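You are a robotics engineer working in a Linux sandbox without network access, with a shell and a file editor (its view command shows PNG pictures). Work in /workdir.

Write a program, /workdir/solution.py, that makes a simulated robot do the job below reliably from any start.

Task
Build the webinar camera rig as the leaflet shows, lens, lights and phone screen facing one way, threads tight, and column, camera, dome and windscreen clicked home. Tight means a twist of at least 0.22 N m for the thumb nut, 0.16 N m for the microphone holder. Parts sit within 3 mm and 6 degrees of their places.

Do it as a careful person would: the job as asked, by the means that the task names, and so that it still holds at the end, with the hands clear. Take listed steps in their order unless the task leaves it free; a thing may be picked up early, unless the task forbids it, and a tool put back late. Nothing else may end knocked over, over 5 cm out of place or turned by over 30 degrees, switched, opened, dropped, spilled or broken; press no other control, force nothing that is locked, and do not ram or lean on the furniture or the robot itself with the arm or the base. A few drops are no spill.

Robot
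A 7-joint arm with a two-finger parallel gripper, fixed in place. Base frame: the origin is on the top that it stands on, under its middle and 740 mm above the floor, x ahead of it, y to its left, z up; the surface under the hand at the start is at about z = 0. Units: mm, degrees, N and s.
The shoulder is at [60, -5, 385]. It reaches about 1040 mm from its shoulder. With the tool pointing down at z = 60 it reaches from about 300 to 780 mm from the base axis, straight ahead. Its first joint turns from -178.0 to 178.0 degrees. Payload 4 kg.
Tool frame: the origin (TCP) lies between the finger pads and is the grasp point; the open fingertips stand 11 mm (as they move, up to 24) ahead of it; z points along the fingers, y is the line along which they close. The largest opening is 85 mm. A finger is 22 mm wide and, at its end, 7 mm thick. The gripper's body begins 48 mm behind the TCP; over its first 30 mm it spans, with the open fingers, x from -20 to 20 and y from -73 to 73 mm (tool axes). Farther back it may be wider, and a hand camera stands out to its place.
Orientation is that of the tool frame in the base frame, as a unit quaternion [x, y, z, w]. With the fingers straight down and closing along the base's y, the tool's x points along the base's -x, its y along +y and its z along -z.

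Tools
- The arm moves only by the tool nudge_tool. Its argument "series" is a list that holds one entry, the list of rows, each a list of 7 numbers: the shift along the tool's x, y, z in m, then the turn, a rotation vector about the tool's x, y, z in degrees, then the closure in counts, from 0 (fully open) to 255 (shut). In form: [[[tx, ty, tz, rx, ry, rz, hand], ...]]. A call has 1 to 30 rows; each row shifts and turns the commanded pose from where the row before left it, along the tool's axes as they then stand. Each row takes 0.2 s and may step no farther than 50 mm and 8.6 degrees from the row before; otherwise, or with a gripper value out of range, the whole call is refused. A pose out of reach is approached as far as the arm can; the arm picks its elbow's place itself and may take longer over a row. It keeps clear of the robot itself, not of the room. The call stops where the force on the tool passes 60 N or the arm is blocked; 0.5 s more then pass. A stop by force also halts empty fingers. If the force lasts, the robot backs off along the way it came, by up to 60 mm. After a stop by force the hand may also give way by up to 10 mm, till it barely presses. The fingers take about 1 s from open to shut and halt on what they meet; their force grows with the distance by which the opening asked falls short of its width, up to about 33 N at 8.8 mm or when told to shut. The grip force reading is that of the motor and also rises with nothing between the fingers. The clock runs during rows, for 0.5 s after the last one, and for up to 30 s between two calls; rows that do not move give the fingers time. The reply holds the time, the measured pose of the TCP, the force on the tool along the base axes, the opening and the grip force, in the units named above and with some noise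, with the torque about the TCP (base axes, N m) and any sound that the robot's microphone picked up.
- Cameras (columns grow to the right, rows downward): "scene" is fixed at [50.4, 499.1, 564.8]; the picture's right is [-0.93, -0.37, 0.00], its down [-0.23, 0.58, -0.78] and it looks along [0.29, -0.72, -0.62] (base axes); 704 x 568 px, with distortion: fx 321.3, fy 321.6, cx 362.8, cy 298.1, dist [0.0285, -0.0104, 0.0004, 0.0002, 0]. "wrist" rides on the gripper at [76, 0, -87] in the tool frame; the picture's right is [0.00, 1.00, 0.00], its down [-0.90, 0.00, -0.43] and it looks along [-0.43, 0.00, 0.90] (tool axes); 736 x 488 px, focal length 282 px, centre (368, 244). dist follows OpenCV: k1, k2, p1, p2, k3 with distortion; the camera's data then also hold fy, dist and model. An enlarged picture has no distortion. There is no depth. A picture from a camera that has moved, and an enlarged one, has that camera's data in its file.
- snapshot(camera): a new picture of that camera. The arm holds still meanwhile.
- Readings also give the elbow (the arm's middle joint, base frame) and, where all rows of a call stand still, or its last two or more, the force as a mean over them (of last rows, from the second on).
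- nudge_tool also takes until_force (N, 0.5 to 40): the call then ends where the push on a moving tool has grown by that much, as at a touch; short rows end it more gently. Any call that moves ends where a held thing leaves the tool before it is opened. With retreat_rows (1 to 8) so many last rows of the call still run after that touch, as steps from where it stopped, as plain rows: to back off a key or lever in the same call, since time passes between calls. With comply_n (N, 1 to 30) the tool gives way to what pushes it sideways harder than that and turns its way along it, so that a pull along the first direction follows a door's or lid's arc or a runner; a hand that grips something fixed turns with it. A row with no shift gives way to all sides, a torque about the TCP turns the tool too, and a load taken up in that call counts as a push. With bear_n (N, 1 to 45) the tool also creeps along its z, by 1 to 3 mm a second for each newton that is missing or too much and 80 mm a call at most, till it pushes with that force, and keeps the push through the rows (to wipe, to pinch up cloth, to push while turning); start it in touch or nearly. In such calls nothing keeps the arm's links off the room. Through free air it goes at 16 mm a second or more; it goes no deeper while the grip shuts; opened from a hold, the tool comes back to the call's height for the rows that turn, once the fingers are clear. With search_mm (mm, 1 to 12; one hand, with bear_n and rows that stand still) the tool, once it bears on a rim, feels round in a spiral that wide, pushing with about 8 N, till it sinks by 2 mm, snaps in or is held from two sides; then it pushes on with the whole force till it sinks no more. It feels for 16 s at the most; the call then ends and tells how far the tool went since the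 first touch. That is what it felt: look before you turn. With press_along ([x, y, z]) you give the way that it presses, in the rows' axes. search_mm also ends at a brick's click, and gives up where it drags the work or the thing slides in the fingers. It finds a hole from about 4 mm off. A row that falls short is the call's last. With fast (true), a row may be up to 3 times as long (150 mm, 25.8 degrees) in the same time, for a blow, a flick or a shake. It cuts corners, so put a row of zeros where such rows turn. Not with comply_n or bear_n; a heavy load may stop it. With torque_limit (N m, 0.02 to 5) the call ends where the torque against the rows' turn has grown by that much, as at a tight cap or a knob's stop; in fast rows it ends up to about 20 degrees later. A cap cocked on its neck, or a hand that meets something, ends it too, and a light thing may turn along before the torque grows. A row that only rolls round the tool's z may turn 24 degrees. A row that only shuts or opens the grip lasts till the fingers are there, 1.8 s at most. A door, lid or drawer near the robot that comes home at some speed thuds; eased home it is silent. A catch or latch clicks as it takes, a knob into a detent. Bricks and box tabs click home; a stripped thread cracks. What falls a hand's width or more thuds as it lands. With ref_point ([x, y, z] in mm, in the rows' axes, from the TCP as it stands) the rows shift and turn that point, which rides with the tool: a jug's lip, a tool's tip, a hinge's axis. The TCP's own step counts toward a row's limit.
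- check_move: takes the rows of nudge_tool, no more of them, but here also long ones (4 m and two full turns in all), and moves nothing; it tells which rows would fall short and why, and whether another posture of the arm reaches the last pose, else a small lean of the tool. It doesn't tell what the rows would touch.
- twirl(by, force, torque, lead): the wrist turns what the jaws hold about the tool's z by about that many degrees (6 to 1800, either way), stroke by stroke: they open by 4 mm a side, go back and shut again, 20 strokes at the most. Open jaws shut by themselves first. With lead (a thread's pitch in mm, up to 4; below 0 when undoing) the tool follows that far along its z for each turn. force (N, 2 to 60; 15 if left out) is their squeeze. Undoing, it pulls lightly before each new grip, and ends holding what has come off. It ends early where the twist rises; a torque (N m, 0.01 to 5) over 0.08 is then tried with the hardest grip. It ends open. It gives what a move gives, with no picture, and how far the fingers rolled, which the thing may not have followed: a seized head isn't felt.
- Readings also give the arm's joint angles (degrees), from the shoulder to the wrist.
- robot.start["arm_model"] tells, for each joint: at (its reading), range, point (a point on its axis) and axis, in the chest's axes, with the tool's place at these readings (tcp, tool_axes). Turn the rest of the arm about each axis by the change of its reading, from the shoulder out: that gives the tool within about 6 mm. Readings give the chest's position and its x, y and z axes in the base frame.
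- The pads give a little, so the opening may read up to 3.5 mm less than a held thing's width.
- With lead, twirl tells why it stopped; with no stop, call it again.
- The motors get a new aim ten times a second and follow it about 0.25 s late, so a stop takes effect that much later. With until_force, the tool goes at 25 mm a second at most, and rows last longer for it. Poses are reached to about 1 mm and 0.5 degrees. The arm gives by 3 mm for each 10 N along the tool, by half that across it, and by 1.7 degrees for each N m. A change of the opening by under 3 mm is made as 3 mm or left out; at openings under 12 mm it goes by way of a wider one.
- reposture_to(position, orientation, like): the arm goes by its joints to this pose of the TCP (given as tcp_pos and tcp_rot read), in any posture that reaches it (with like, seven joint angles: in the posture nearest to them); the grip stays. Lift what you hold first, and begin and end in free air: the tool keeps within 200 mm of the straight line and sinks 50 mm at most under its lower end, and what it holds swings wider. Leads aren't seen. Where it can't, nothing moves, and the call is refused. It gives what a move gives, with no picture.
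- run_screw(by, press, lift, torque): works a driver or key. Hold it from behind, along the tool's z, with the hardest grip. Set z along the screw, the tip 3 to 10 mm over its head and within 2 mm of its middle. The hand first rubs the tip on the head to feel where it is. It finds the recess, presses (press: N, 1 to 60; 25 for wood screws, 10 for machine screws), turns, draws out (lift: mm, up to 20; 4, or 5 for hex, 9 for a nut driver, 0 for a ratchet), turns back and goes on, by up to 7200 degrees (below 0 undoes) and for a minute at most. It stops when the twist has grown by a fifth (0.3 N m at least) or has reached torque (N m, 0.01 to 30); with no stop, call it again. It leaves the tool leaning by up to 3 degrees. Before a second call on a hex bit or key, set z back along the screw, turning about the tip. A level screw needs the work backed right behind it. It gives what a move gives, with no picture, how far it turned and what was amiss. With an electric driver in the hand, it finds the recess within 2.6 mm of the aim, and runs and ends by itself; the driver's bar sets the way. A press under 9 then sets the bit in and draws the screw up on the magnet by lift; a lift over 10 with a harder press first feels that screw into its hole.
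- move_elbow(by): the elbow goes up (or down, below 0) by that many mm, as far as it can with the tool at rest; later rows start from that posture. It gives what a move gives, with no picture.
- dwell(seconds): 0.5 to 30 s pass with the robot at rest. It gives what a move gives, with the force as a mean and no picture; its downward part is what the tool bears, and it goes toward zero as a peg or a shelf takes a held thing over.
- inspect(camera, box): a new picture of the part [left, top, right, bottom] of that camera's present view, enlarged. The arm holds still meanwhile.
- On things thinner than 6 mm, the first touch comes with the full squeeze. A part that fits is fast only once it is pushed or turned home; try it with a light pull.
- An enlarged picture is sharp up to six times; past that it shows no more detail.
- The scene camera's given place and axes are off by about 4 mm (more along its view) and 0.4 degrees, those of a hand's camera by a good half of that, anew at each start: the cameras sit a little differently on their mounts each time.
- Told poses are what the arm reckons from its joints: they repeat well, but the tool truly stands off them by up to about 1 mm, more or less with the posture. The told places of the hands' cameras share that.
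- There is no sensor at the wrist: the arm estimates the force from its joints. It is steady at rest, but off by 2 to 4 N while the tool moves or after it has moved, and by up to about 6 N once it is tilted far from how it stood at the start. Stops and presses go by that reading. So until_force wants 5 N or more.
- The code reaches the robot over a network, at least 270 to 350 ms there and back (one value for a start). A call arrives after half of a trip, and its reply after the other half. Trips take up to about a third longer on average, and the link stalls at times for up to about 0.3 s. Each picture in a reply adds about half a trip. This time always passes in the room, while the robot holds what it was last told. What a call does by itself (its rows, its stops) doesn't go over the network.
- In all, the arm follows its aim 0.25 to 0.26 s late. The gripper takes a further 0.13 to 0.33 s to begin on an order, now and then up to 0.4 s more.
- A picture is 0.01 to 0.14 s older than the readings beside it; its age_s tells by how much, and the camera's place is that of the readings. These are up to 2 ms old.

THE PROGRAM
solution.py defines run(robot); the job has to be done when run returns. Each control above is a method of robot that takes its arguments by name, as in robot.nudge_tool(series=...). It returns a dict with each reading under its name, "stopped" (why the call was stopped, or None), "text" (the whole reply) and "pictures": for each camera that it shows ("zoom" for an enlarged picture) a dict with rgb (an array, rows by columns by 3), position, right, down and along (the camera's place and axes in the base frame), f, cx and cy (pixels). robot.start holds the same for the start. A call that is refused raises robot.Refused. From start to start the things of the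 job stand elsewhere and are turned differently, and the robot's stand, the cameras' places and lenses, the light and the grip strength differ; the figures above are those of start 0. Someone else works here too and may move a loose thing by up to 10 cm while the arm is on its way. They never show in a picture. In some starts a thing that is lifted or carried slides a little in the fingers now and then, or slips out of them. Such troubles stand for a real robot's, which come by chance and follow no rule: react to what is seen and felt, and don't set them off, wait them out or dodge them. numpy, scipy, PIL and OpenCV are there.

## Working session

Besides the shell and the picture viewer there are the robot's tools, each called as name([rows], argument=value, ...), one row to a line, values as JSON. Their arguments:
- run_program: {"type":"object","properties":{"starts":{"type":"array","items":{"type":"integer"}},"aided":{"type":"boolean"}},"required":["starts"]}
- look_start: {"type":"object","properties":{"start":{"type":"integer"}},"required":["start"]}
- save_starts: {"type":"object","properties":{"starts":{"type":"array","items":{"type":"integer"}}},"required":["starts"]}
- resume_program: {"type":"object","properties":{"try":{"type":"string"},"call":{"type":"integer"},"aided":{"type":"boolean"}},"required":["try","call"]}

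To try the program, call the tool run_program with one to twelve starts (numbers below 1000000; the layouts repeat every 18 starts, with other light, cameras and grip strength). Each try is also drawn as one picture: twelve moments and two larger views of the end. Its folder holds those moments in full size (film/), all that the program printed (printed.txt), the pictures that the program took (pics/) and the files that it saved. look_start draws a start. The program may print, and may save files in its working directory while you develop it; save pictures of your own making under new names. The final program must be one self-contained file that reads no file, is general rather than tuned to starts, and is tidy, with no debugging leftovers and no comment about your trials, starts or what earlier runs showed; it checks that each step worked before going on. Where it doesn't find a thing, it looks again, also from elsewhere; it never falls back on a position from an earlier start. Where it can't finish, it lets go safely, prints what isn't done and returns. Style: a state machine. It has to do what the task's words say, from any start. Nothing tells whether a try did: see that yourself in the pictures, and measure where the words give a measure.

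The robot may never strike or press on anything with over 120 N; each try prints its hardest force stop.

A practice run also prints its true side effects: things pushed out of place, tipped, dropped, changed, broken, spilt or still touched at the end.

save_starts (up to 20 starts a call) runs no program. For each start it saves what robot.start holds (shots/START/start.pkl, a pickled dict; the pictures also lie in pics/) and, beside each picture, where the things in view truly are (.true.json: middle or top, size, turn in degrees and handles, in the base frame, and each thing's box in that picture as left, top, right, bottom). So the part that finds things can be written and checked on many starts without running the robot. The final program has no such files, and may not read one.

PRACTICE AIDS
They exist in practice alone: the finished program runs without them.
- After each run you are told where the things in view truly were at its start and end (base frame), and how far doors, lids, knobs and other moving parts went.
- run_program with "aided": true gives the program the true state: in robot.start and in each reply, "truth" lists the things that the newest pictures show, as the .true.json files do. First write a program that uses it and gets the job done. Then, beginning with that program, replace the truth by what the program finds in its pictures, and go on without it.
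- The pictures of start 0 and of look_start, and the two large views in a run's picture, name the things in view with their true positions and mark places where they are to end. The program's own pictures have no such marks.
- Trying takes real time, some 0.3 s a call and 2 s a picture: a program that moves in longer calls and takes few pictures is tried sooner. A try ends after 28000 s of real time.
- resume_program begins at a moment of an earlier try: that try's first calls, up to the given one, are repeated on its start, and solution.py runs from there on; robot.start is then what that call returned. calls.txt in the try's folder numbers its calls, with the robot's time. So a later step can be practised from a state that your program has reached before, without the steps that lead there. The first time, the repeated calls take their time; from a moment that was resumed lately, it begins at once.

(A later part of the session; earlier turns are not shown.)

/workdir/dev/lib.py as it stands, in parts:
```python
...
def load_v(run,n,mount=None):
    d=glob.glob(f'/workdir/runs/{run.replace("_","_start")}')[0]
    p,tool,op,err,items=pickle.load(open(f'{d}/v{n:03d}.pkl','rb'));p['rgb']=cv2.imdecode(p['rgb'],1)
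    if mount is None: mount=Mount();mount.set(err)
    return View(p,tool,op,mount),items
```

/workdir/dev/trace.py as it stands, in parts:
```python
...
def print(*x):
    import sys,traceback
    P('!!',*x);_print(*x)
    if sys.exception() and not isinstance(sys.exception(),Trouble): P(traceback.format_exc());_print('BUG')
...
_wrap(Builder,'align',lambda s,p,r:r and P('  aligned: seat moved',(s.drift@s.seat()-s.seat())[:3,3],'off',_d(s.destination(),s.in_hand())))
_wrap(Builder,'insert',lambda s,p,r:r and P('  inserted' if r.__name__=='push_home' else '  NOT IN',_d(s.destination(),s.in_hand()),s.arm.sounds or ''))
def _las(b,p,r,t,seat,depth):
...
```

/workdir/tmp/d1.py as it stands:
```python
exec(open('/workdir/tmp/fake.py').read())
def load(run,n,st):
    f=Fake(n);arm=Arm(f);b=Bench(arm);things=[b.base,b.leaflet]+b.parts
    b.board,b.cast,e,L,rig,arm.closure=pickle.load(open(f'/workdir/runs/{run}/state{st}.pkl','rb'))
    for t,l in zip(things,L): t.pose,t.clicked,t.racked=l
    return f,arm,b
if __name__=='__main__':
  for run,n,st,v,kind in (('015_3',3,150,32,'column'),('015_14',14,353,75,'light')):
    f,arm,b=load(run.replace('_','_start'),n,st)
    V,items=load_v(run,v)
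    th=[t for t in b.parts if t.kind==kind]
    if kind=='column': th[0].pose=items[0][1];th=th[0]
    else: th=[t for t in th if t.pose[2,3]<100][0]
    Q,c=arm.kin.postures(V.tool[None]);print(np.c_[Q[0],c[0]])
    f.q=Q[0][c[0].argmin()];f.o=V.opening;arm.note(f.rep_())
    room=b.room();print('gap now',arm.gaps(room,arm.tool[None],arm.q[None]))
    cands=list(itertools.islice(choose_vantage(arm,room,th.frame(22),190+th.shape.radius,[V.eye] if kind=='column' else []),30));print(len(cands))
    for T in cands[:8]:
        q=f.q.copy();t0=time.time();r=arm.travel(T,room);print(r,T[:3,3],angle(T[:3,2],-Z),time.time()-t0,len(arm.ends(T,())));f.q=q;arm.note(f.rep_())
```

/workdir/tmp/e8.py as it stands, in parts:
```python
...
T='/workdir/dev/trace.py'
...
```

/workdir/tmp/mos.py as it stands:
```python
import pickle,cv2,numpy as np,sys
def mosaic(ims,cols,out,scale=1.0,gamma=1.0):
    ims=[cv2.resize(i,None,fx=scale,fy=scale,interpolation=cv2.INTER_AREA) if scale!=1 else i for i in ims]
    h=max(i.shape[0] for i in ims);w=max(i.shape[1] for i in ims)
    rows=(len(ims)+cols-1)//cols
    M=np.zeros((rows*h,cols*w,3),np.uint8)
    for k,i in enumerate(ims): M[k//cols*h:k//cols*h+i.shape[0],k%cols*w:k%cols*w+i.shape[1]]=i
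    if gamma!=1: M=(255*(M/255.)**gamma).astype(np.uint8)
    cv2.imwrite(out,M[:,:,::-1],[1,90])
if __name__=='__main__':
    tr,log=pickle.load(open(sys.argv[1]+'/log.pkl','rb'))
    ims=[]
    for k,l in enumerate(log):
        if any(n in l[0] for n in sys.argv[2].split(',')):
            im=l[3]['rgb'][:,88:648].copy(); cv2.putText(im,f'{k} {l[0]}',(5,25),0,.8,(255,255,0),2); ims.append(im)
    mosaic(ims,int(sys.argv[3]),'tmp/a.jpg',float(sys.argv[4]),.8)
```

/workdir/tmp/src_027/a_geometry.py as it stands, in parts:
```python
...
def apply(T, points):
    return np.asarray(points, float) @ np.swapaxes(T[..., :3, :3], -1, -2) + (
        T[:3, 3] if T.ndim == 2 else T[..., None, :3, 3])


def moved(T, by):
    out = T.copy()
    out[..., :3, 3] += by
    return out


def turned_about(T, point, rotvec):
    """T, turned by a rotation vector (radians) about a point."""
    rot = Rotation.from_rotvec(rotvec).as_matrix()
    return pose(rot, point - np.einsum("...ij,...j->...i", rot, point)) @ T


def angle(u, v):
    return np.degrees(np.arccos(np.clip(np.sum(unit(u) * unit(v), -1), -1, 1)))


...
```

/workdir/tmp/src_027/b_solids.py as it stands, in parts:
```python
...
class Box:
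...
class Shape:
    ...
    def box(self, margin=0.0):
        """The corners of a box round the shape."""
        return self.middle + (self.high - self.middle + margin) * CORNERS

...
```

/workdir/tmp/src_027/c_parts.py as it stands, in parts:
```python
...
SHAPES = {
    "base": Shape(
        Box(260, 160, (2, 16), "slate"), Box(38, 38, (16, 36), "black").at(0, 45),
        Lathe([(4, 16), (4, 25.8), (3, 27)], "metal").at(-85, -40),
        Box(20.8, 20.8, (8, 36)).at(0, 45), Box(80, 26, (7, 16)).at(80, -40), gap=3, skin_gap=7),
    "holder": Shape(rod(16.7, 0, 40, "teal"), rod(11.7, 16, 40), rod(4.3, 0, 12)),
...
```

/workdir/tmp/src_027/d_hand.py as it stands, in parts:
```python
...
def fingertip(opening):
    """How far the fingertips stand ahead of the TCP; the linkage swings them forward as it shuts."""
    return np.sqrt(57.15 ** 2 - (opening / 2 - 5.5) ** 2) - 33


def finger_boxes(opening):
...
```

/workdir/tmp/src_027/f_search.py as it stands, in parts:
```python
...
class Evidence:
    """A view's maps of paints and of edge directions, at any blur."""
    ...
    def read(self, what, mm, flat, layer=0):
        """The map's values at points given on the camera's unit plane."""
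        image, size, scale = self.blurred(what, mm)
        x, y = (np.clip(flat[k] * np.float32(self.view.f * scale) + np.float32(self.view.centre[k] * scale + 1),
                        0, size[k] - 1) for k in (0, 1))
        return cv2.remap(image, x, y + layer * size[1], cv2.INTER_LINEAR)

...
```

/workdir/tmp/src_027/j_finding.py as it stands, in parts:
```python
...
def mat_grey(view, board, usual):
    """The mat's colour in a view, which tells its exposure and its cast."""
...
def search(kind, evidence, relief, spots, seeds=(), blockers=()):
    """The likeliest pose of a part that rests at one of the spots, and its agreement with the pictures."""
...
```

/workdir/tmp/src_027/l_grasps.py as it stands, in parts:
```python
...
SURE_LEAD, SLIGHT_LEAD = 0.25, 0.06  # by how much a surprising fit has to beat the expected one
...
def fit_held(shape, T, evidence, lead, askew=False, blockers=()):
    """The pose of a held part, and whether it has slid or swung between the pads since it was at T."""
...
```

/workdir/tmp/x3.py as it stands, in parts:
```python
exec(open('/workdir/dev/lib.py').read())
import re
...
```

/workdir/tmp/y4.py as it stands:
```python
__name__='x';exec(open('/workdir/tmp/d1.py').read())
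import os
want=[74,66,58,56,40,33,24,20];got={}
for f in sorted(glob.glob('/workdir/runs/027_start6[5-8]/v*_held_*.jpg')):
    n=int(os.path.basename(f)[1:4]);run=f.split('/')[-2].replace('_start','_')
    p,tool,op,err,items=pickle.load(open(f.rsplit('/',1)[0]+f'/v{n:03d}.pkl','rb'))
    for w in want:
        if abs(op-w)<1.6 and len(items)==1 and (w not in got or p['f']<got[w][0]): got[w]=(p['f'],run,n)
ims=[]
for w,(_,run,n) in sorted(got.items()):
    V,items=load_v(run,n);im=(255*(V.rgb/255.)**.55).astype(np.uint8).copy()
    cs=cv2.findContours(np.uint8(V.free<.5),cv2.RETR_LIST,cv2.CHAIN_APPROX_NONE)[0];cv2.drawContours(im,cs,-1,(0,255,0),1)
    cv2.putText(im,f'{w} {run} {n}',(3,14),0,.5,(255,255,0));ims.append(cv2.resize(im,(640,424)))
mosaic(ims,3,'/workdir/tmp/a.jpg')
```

View /workdir/tmp/a.jpg

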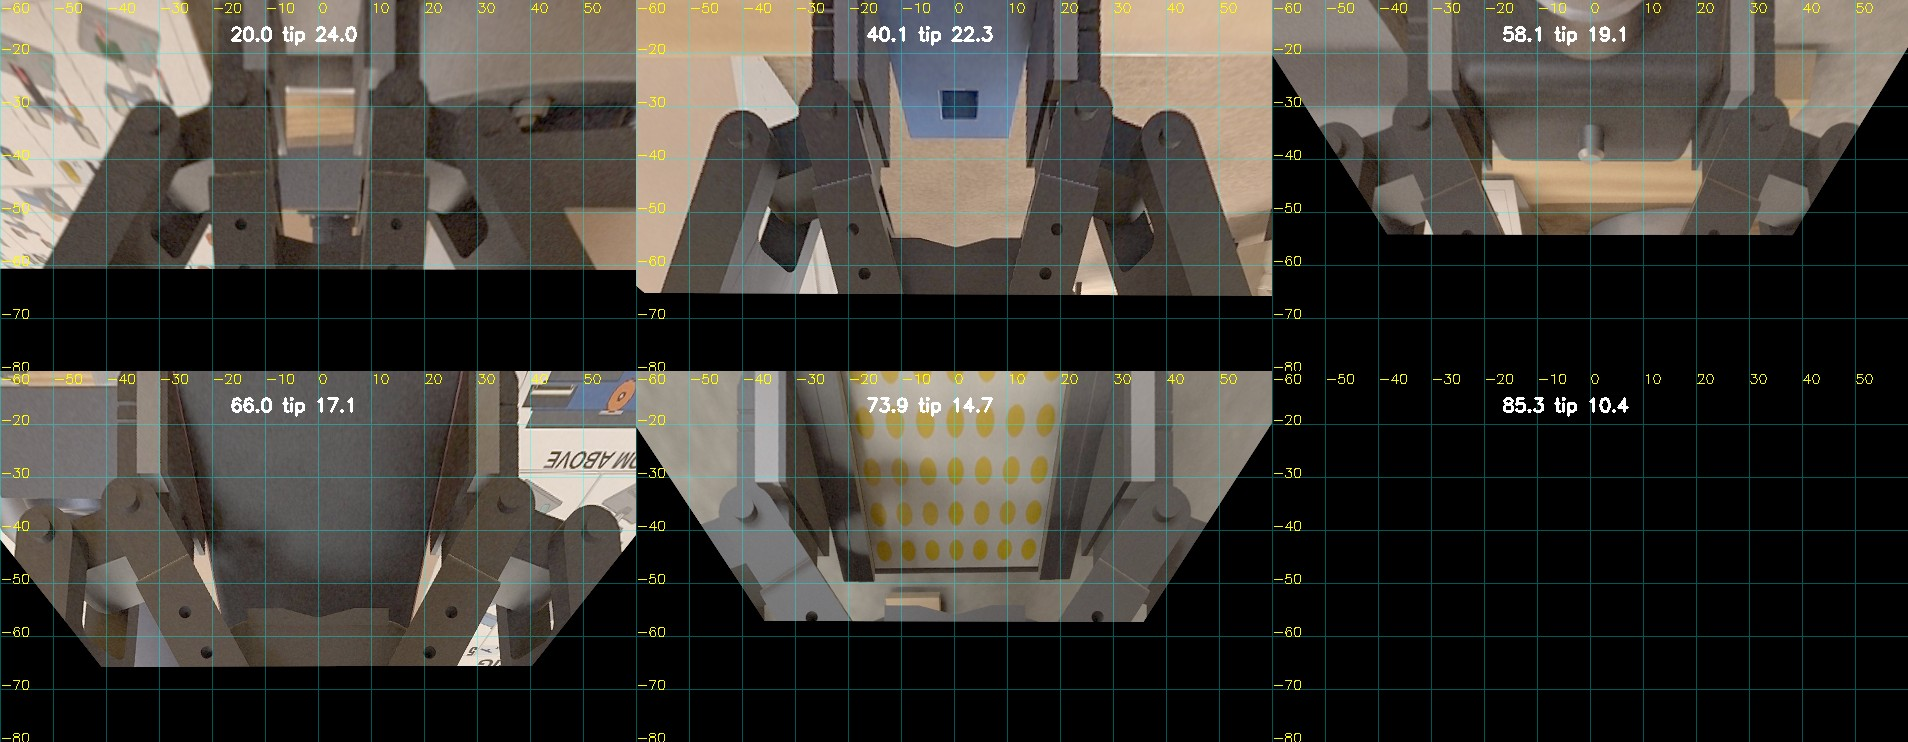

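```bash
cd /workdir && cat dev/ed.py; cat > tmp/r1.py <<'E'
# regression for held fits: perturbed priors
exec(open('/workdir/dev/lib.py').read())
import os,re
for patch in sys.argv[2:]: exec(open(patch).read())
def dataset():
    out=[]
    for d in sorted(glob.glob('/workdir/runs/02[5-7]_start*')):
        run=d.split('/')[-1].replace('_start','_');last=None;dirty=False
        for l in open(d+'/o.txt'):
            m=re.match(r'  held( SLID)? .* (\d+)$',l.rstrip())
            if m: last=int(m[2])
            if 'aligned' in l: cand=last;dirty=False
            if re.search(r'#\d+ nudge_\[9',l): dirty=True
            if 'inserted' in l and not dirty: out.append((run,cand))
    return out+[('027_66',108),('027_66',110)]
D=dataset();part=int(sys.argv[1]);res=collections.defaultdict(list);t0=time.process_time();n=0;bad=[]
for i,(run,v) in enumerate(D):
    if i%2!=part and part<2: continue
    V,items=load_v(run,v);kind,T=items[0];sh=SHAPES[kind];bl=[(SHAPES[k],P) for k,P in items[1:]]
    board=pickle.load(open(sorted(glob.glob(f'/workdir/runs/{run.replace("_","_start")}/state*.pkl'))[0],'rb'))
    e=Evidence(V,mat_grey(V,board[0],board[1]),np.linalg.norm(V.eye-apply(T,sh.middle)))
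    rng=np.random.default_rng(i);ax=V.tool[:3,:3];pads=apply(V.tool,10*Z);row=[]
    for trial in range(3):
        if trial==0: P=T
        else:
            down=ax.T@-Z;a=np.arctan2(down[2],down[0])+(rng.normal()*.15 if trial==1 else rng.uniform(-1.6,1.6));d=rng.uniform(2,9)
            P=turned_about(moved(T,-d*(ax@[np.cos(a),0,np.sin(a)])),pads,np.radians(rng.normal()*3)*ax[:,1])
        F,slid=fit_held(sh,P,e,SURE_LEAD,False,bl);n+=1
        err=np.linalg.norm((F-T)[:2,3]);dz=abs((F-T)[2,3]);ang=angle(F[:3,2],T[:3,2])
        row.append(err<1.5 and dz<2 and ang<3.5)
        if not row[-1]: bad.append(f'{run}:{v}:{kind[:4]}{trial}({err:.1f},{dz:.1f},{ang:.0f})')
    res[kind].append(row)
print({k:(len(r),*np.sum(r,0).tolist()) for k,r in res.items()})
print('all',len(sum(res.values(),[])),np.sum(sum(res.values(),[]),0),'s/fit',round((time.process_time()-t0)/n,2))
print(' '.join(bad)[:1500])
E
(OMP_NUM_THREADS=1 timeout 550 python3 tmp/r1.py 0 > tmp/o0 2>&1 &  OMP_NUM_THREADS=1 timeout 550 python3 tmp/r1.py 1 >tmp/o1 2>&1; wait); cat tmp/o0 tmp/o1
```

```text
def sub(p,a,b):
    p=p if p[0]=='/' else __import__('glob').glob(f'/workdir/src/{p}_*.py')[0]
    s=open(p).read(); assert a in s,(p,a); open(p,'w').write(s.replace(a,b))
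def between(p,a,b,new):
    p=p if p[0]=='/' else __import__('glob').glob(f'/workdir/src/{p}_*.py')[0]
    s=open(p).read(); i=s.index(a); j=s.index(b,i) if b else len(s); open(p,'w').write(s[:i]+new+s[j:])
{'holder': (8, 8, 8, 5), 'crossbar': (9, 9, 8, 7), 'nut': (8, 8, 6, 4), 'dome': (7, 7, 6, 0), 'light': (17, 17, 11, 10), 'diffuser': (16, 16, 15, 11), 'phone': (10, 10, 5, 6), 'column': (6, 6, 4, 2), 'washer': (8, 8, 8, 3), 'camera': (10, 10, 10, 3), 'cradle': (3, 3, 3, 3), 'microphone': (6, 6, 4, 5)}
all 108 [108  88  59] s/fit 0.22
025_54:11:hold2(5.2,11.1,3) 025_54:48:nut2(3.5,3.0,1) 025_54:69:dome2(1.9,1.2,0) 025_54:152:phon2(1.7,1.3,0) 025_56:79:ligh2(4.0,6.0,1) 025_56:157:phon1(0.1,3.7,1) 025_57:56:dome2(1.7,1.3,0) 025_57:82:ligh1(2.5,3.2,1) 025_57:82:ligh2(2.8,3.4,1) 025_57:93:diff2(1.6,7.4,5) 025_57:113:phon1(1.4,4.6,1) 025_57:113:phon2(2.0,2.3,4) 025_58:15:colu2(7.0,0.6,2) 025_58:25:wash2(3.7,5.0,1) 025_58:42:came2(1.2,2.0,2) 025_59:35:wash2(3.8,17.7,50) 025_59:51:came2(1.0,1.4,5) 025_59:67:ligh1(0.7,9.1,3) 026_60:22:colu1(5.4,4.7,4) 026_60:22:colu2(0.2,0.7,5) 026_60:32:wash2(5.6,7.2,3) 026_60:76:ligh1(2.6,1.0,6) 026_60:76:ligh2(0.8,2.1,4) 026_60:89:diff2(1.6,3.1,2) 026_61:14:colu1(0.5,2.8,0) 026_61:14:colu2(3.2,0.2,2) 026_61:49:dome2(2.4,1.6,1) 026_61:89:diff2(1.7,2.2,3) 026_62:48:came2(10.2,11.0,4) 026_62:86:diff2(2.6,4.2,2) 026_62:114:micr1(0.1,2.3,0) 026_62:114:micr2(7.3,1.9,5) 026_63:63:ligh1(9.0,3.1,13) 026_63:63:ligh2(3.0,5.7,2) 026_63:88:diff1(1.7,3.4,3) 026_63:111:phon1(2.5,1.2,2) 026_64:24:colu2(0.6,4.3,1) 026_64:36:wash2(4.3,5.7,3) 026_64:54:came2(0.7,2.5,1) 026_64:124:phon1(1.8,1.9,3) 026_73:32:nut2(3.8,0.5,0) 026_73:50:dome1(3.9,4.4,3) 026_73:50:dome2(10.0,2.0,28) 026_73:135:phon2(2.4,1.6,0) 027_65:32:cros2(2.8,3.4,2) 027_65:56:came2(0.7,3.9,5) 027_66:5:hold2(2.2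,1.5,0) 027_66:48:nut1(1.8,2.1,1) 027_66:48:nut2(1.6,1.9,1) 027_66:76:dome2(1.9,1.2,1) 027_67:43:came2(1.8,1.8,2) 027_67:104:micr1(1.6,1.8,1) 027_68:20:cros1(0.3,4.2,2) 027_68:20:cros2(5.4,4.8,4) 027_68:57:dome2(2.9,2.0,1) 02
{'column': (4, 4, 0, 1), 'washer': (8, 8, 7, 3), 'camera': (8, 8, 6, 4), 'light': (16, 16, 12, 9), 'diffuser': (16, 16, 12, 12), 'microphone': (7, 7, 7, 4), 'holder': (10, 10, 8, 7), 'crossbar': (10, 10, 10, 8), 'nut': (9, 9, 7, 5), 'dome': (8, 8, 8, 1), 'cradle': (4, 4, 2, 4), 'phone': (7, 7, 5, 4)}
all 107 [107  84  62] s/fit 0.23
025_54:26:colu1(2.2,7.3,2) 025_54:26:colu2(5.0,0.2,1) 025_54:37:wash1(2.0,3.0,1) 025_54:37:wash2(1.4,2.1,0) 025_54:78:ligh2(5.2,0.3,4) 025_54:145:micr2(5.2,0.2,3) 025_55:52:dome2(4.6,2.0,3) 025_56:10:hold2(4.5,3.3,3) 025_56:38:wash2(3.5,4.7,2) 025_57:5:hold1(0.6,2.3,0) 025_57:28:wash2(3.7,4.8,3) 025_57:49:came1(0.3,5.0,8) 025_57:49:came2(2.6,0.6,0) 025_57:108:micr2(2.2,1.6,0) 025_58:5:hold2(1.6,1.1,0) 025_58:20:cros2(5.0,1.8,1) 025_58:32:nut2(2.0,2.6,1) 025_58:50:dome2(1.8,1.1,1) 025_58:93:ligh1(2.7,0.4,3) 025_58:93:ligh2(3.1,0.4,3) 025_59:79:ligh1(1.7,0.4,0) 026_60:7:hold1(1.8,2.3,2) 026_60:40:nut2(3.4,0.6,0) 026_60:64:dome2(4.0,2.8,1) 026_60:95:diff2(2.2,0.5,1) 026_61:41:came1(1.7,0.8,1) 026_61:62:ligh1(2.5,0.5,3) 026_61:62:ligh2(5.8,0.0,0) 026_61:84:diff1(1.1,2.3,2) 026_61:84:diff2(2.3,4.4,2) 026_62:22:cros2(3.8,0.6,1) 026_62:34:nut2(6.3,4.0,3) 026_62:56:dome2(1.7,1.1,1) 026_62:81:ligh2(4.0,2.8,6) 026_62:93:diff1(5.4,0.9,7) 026_62:93:diff2(5.6,0.8,7) 026_63:56:dome2(1.6,1.1,0) 026_64:44:nut1(1.7,1.2,1) 026_64:44:nut2(3.9,3.1,1) 026_64:61:dome2(2.3,1.5,0) 026_64:81:ligh1(1.0,1.3,5) 026_64:81:ligh2(0.9,1.4,5) 026_64:93:diff2(0.4,0.9,4) 026_73:25:wash2(2.7,3.9,1) 026_73:41:came2(0.9,4.8,4) 026_73:72:ligh2(0.9,2.7,14) 027_65:9:hold2(4.6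,11.5,4) 027_65:46:nut1(1.6,0.7,0) 027_65:128:phon2(0.5,0.5,4) 027_66:58:came2(5.9,2.6,2) 027_67:15:colu1(6.8,3.4,3) 027_67:15:colu2(3.9,0.2,2) 027_67:50:dome2(5.8,3.4,3) 027_67:78:ligh2(4.6,2.2,3) 027_67:89:diff1(2.2,1.0,3) 027_67:110:phon1(0.5
```

```bash
cd /workdir && cat > tmp/pa_mask.py <<'E'
def screening_boxes(opening):
    """What of the hand stands in its camera's way: the palm, the fingers, and the slanting knuckles in steps."""
    half, tip = opening / 2, fingertip(opening)
    levels = np.linspace(tip - 46, -55, 4)
    inner = np.interp(levels, (-78, tip - 53), (6.5, 0.92 * half))
    boxes = [box for box in finger_boxes(opening) if box.high[0] < 12] + [Box(40, 146, (-100, -54.5), "hand")]
    for side, (k, outer) in itertools.product((1, -1), enumerate((half + 32, 73, 73))):
        boxes.append(Box(39, sorted((side * inner[k + 1], side * outer)), (levels[k + 1], levels[k]), "hand"))
    return boxes
E
sed -i 's/^want=/exec(open("tmp\/pa_mask.py").read())\nwant=/' tmp/y4.py; OMP_NUM_THREADS=1 timeout 200 python3 tmp/y4.py
cat > tmp/r.sh <<'E'
#!/bin/bash
cd /workdir
(OMP_NUM_THREADS=1 timeout 550 python3 tmp/r1.py 0 "$@" > tmp/o0 2>&1 &  OMP_NUM_THREADS=1 timeout 550 python3 tmp/r1.py 1 "$@" >tmp/o1 2>&1; wait); head -2 tmp/o0; head -2 tmp/o1; cat tmp/o0 tmp/o1 | tr ' ' '\n' | grep "0(" | tr '\n' ' '; echo
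E
chmod +x tmp/r.sh; tmp/r.sh tmp/pa_mask.py
```

```text
{'holder': (8, 8, 8, 5), 'crossbar': (9, 9, 8, 7), 'nut': (8, 8, 6, 4), 'dome': (7, 7, 6, 0), 'light': (17, 17, 12, 14), 'diffuser': (16, 16, 15, 11), 'phone': (10, 10, 5, 7), 'column': (6, 5, 4, 1), 'washer': (8, 8, 8, 3), 'camera': (10, 10, 10, 2), 'cradle': (3, 3, 3, 3), 'microphone': (6, 6, 5, 2)}
all 108 [107  90  59] s/fit 0.24
{'column': (4, 4, 0, 1), 'washer': (8, 8, 7, 3), 'camera': (8, 8, 6, 4), 'light': (16, 16, 14, 10), 'diffuser': (16, 16, 12, 12), 'microphone': (7, 7, 5, 4), 'holder': (10, 10, 8, 7), 'crossbar': (10, 10, 10, 8), 'nut': (9, 9, 7, 5), 'dome': (8, 8, 8, 1), 'cradle': (4, 4, 2, 4), 'phone': (7, 7, 4, 3)}
all 107 [107  83  62] s/fit 0.25
026_60:22:colu0(2.7,1.4,3) 
```

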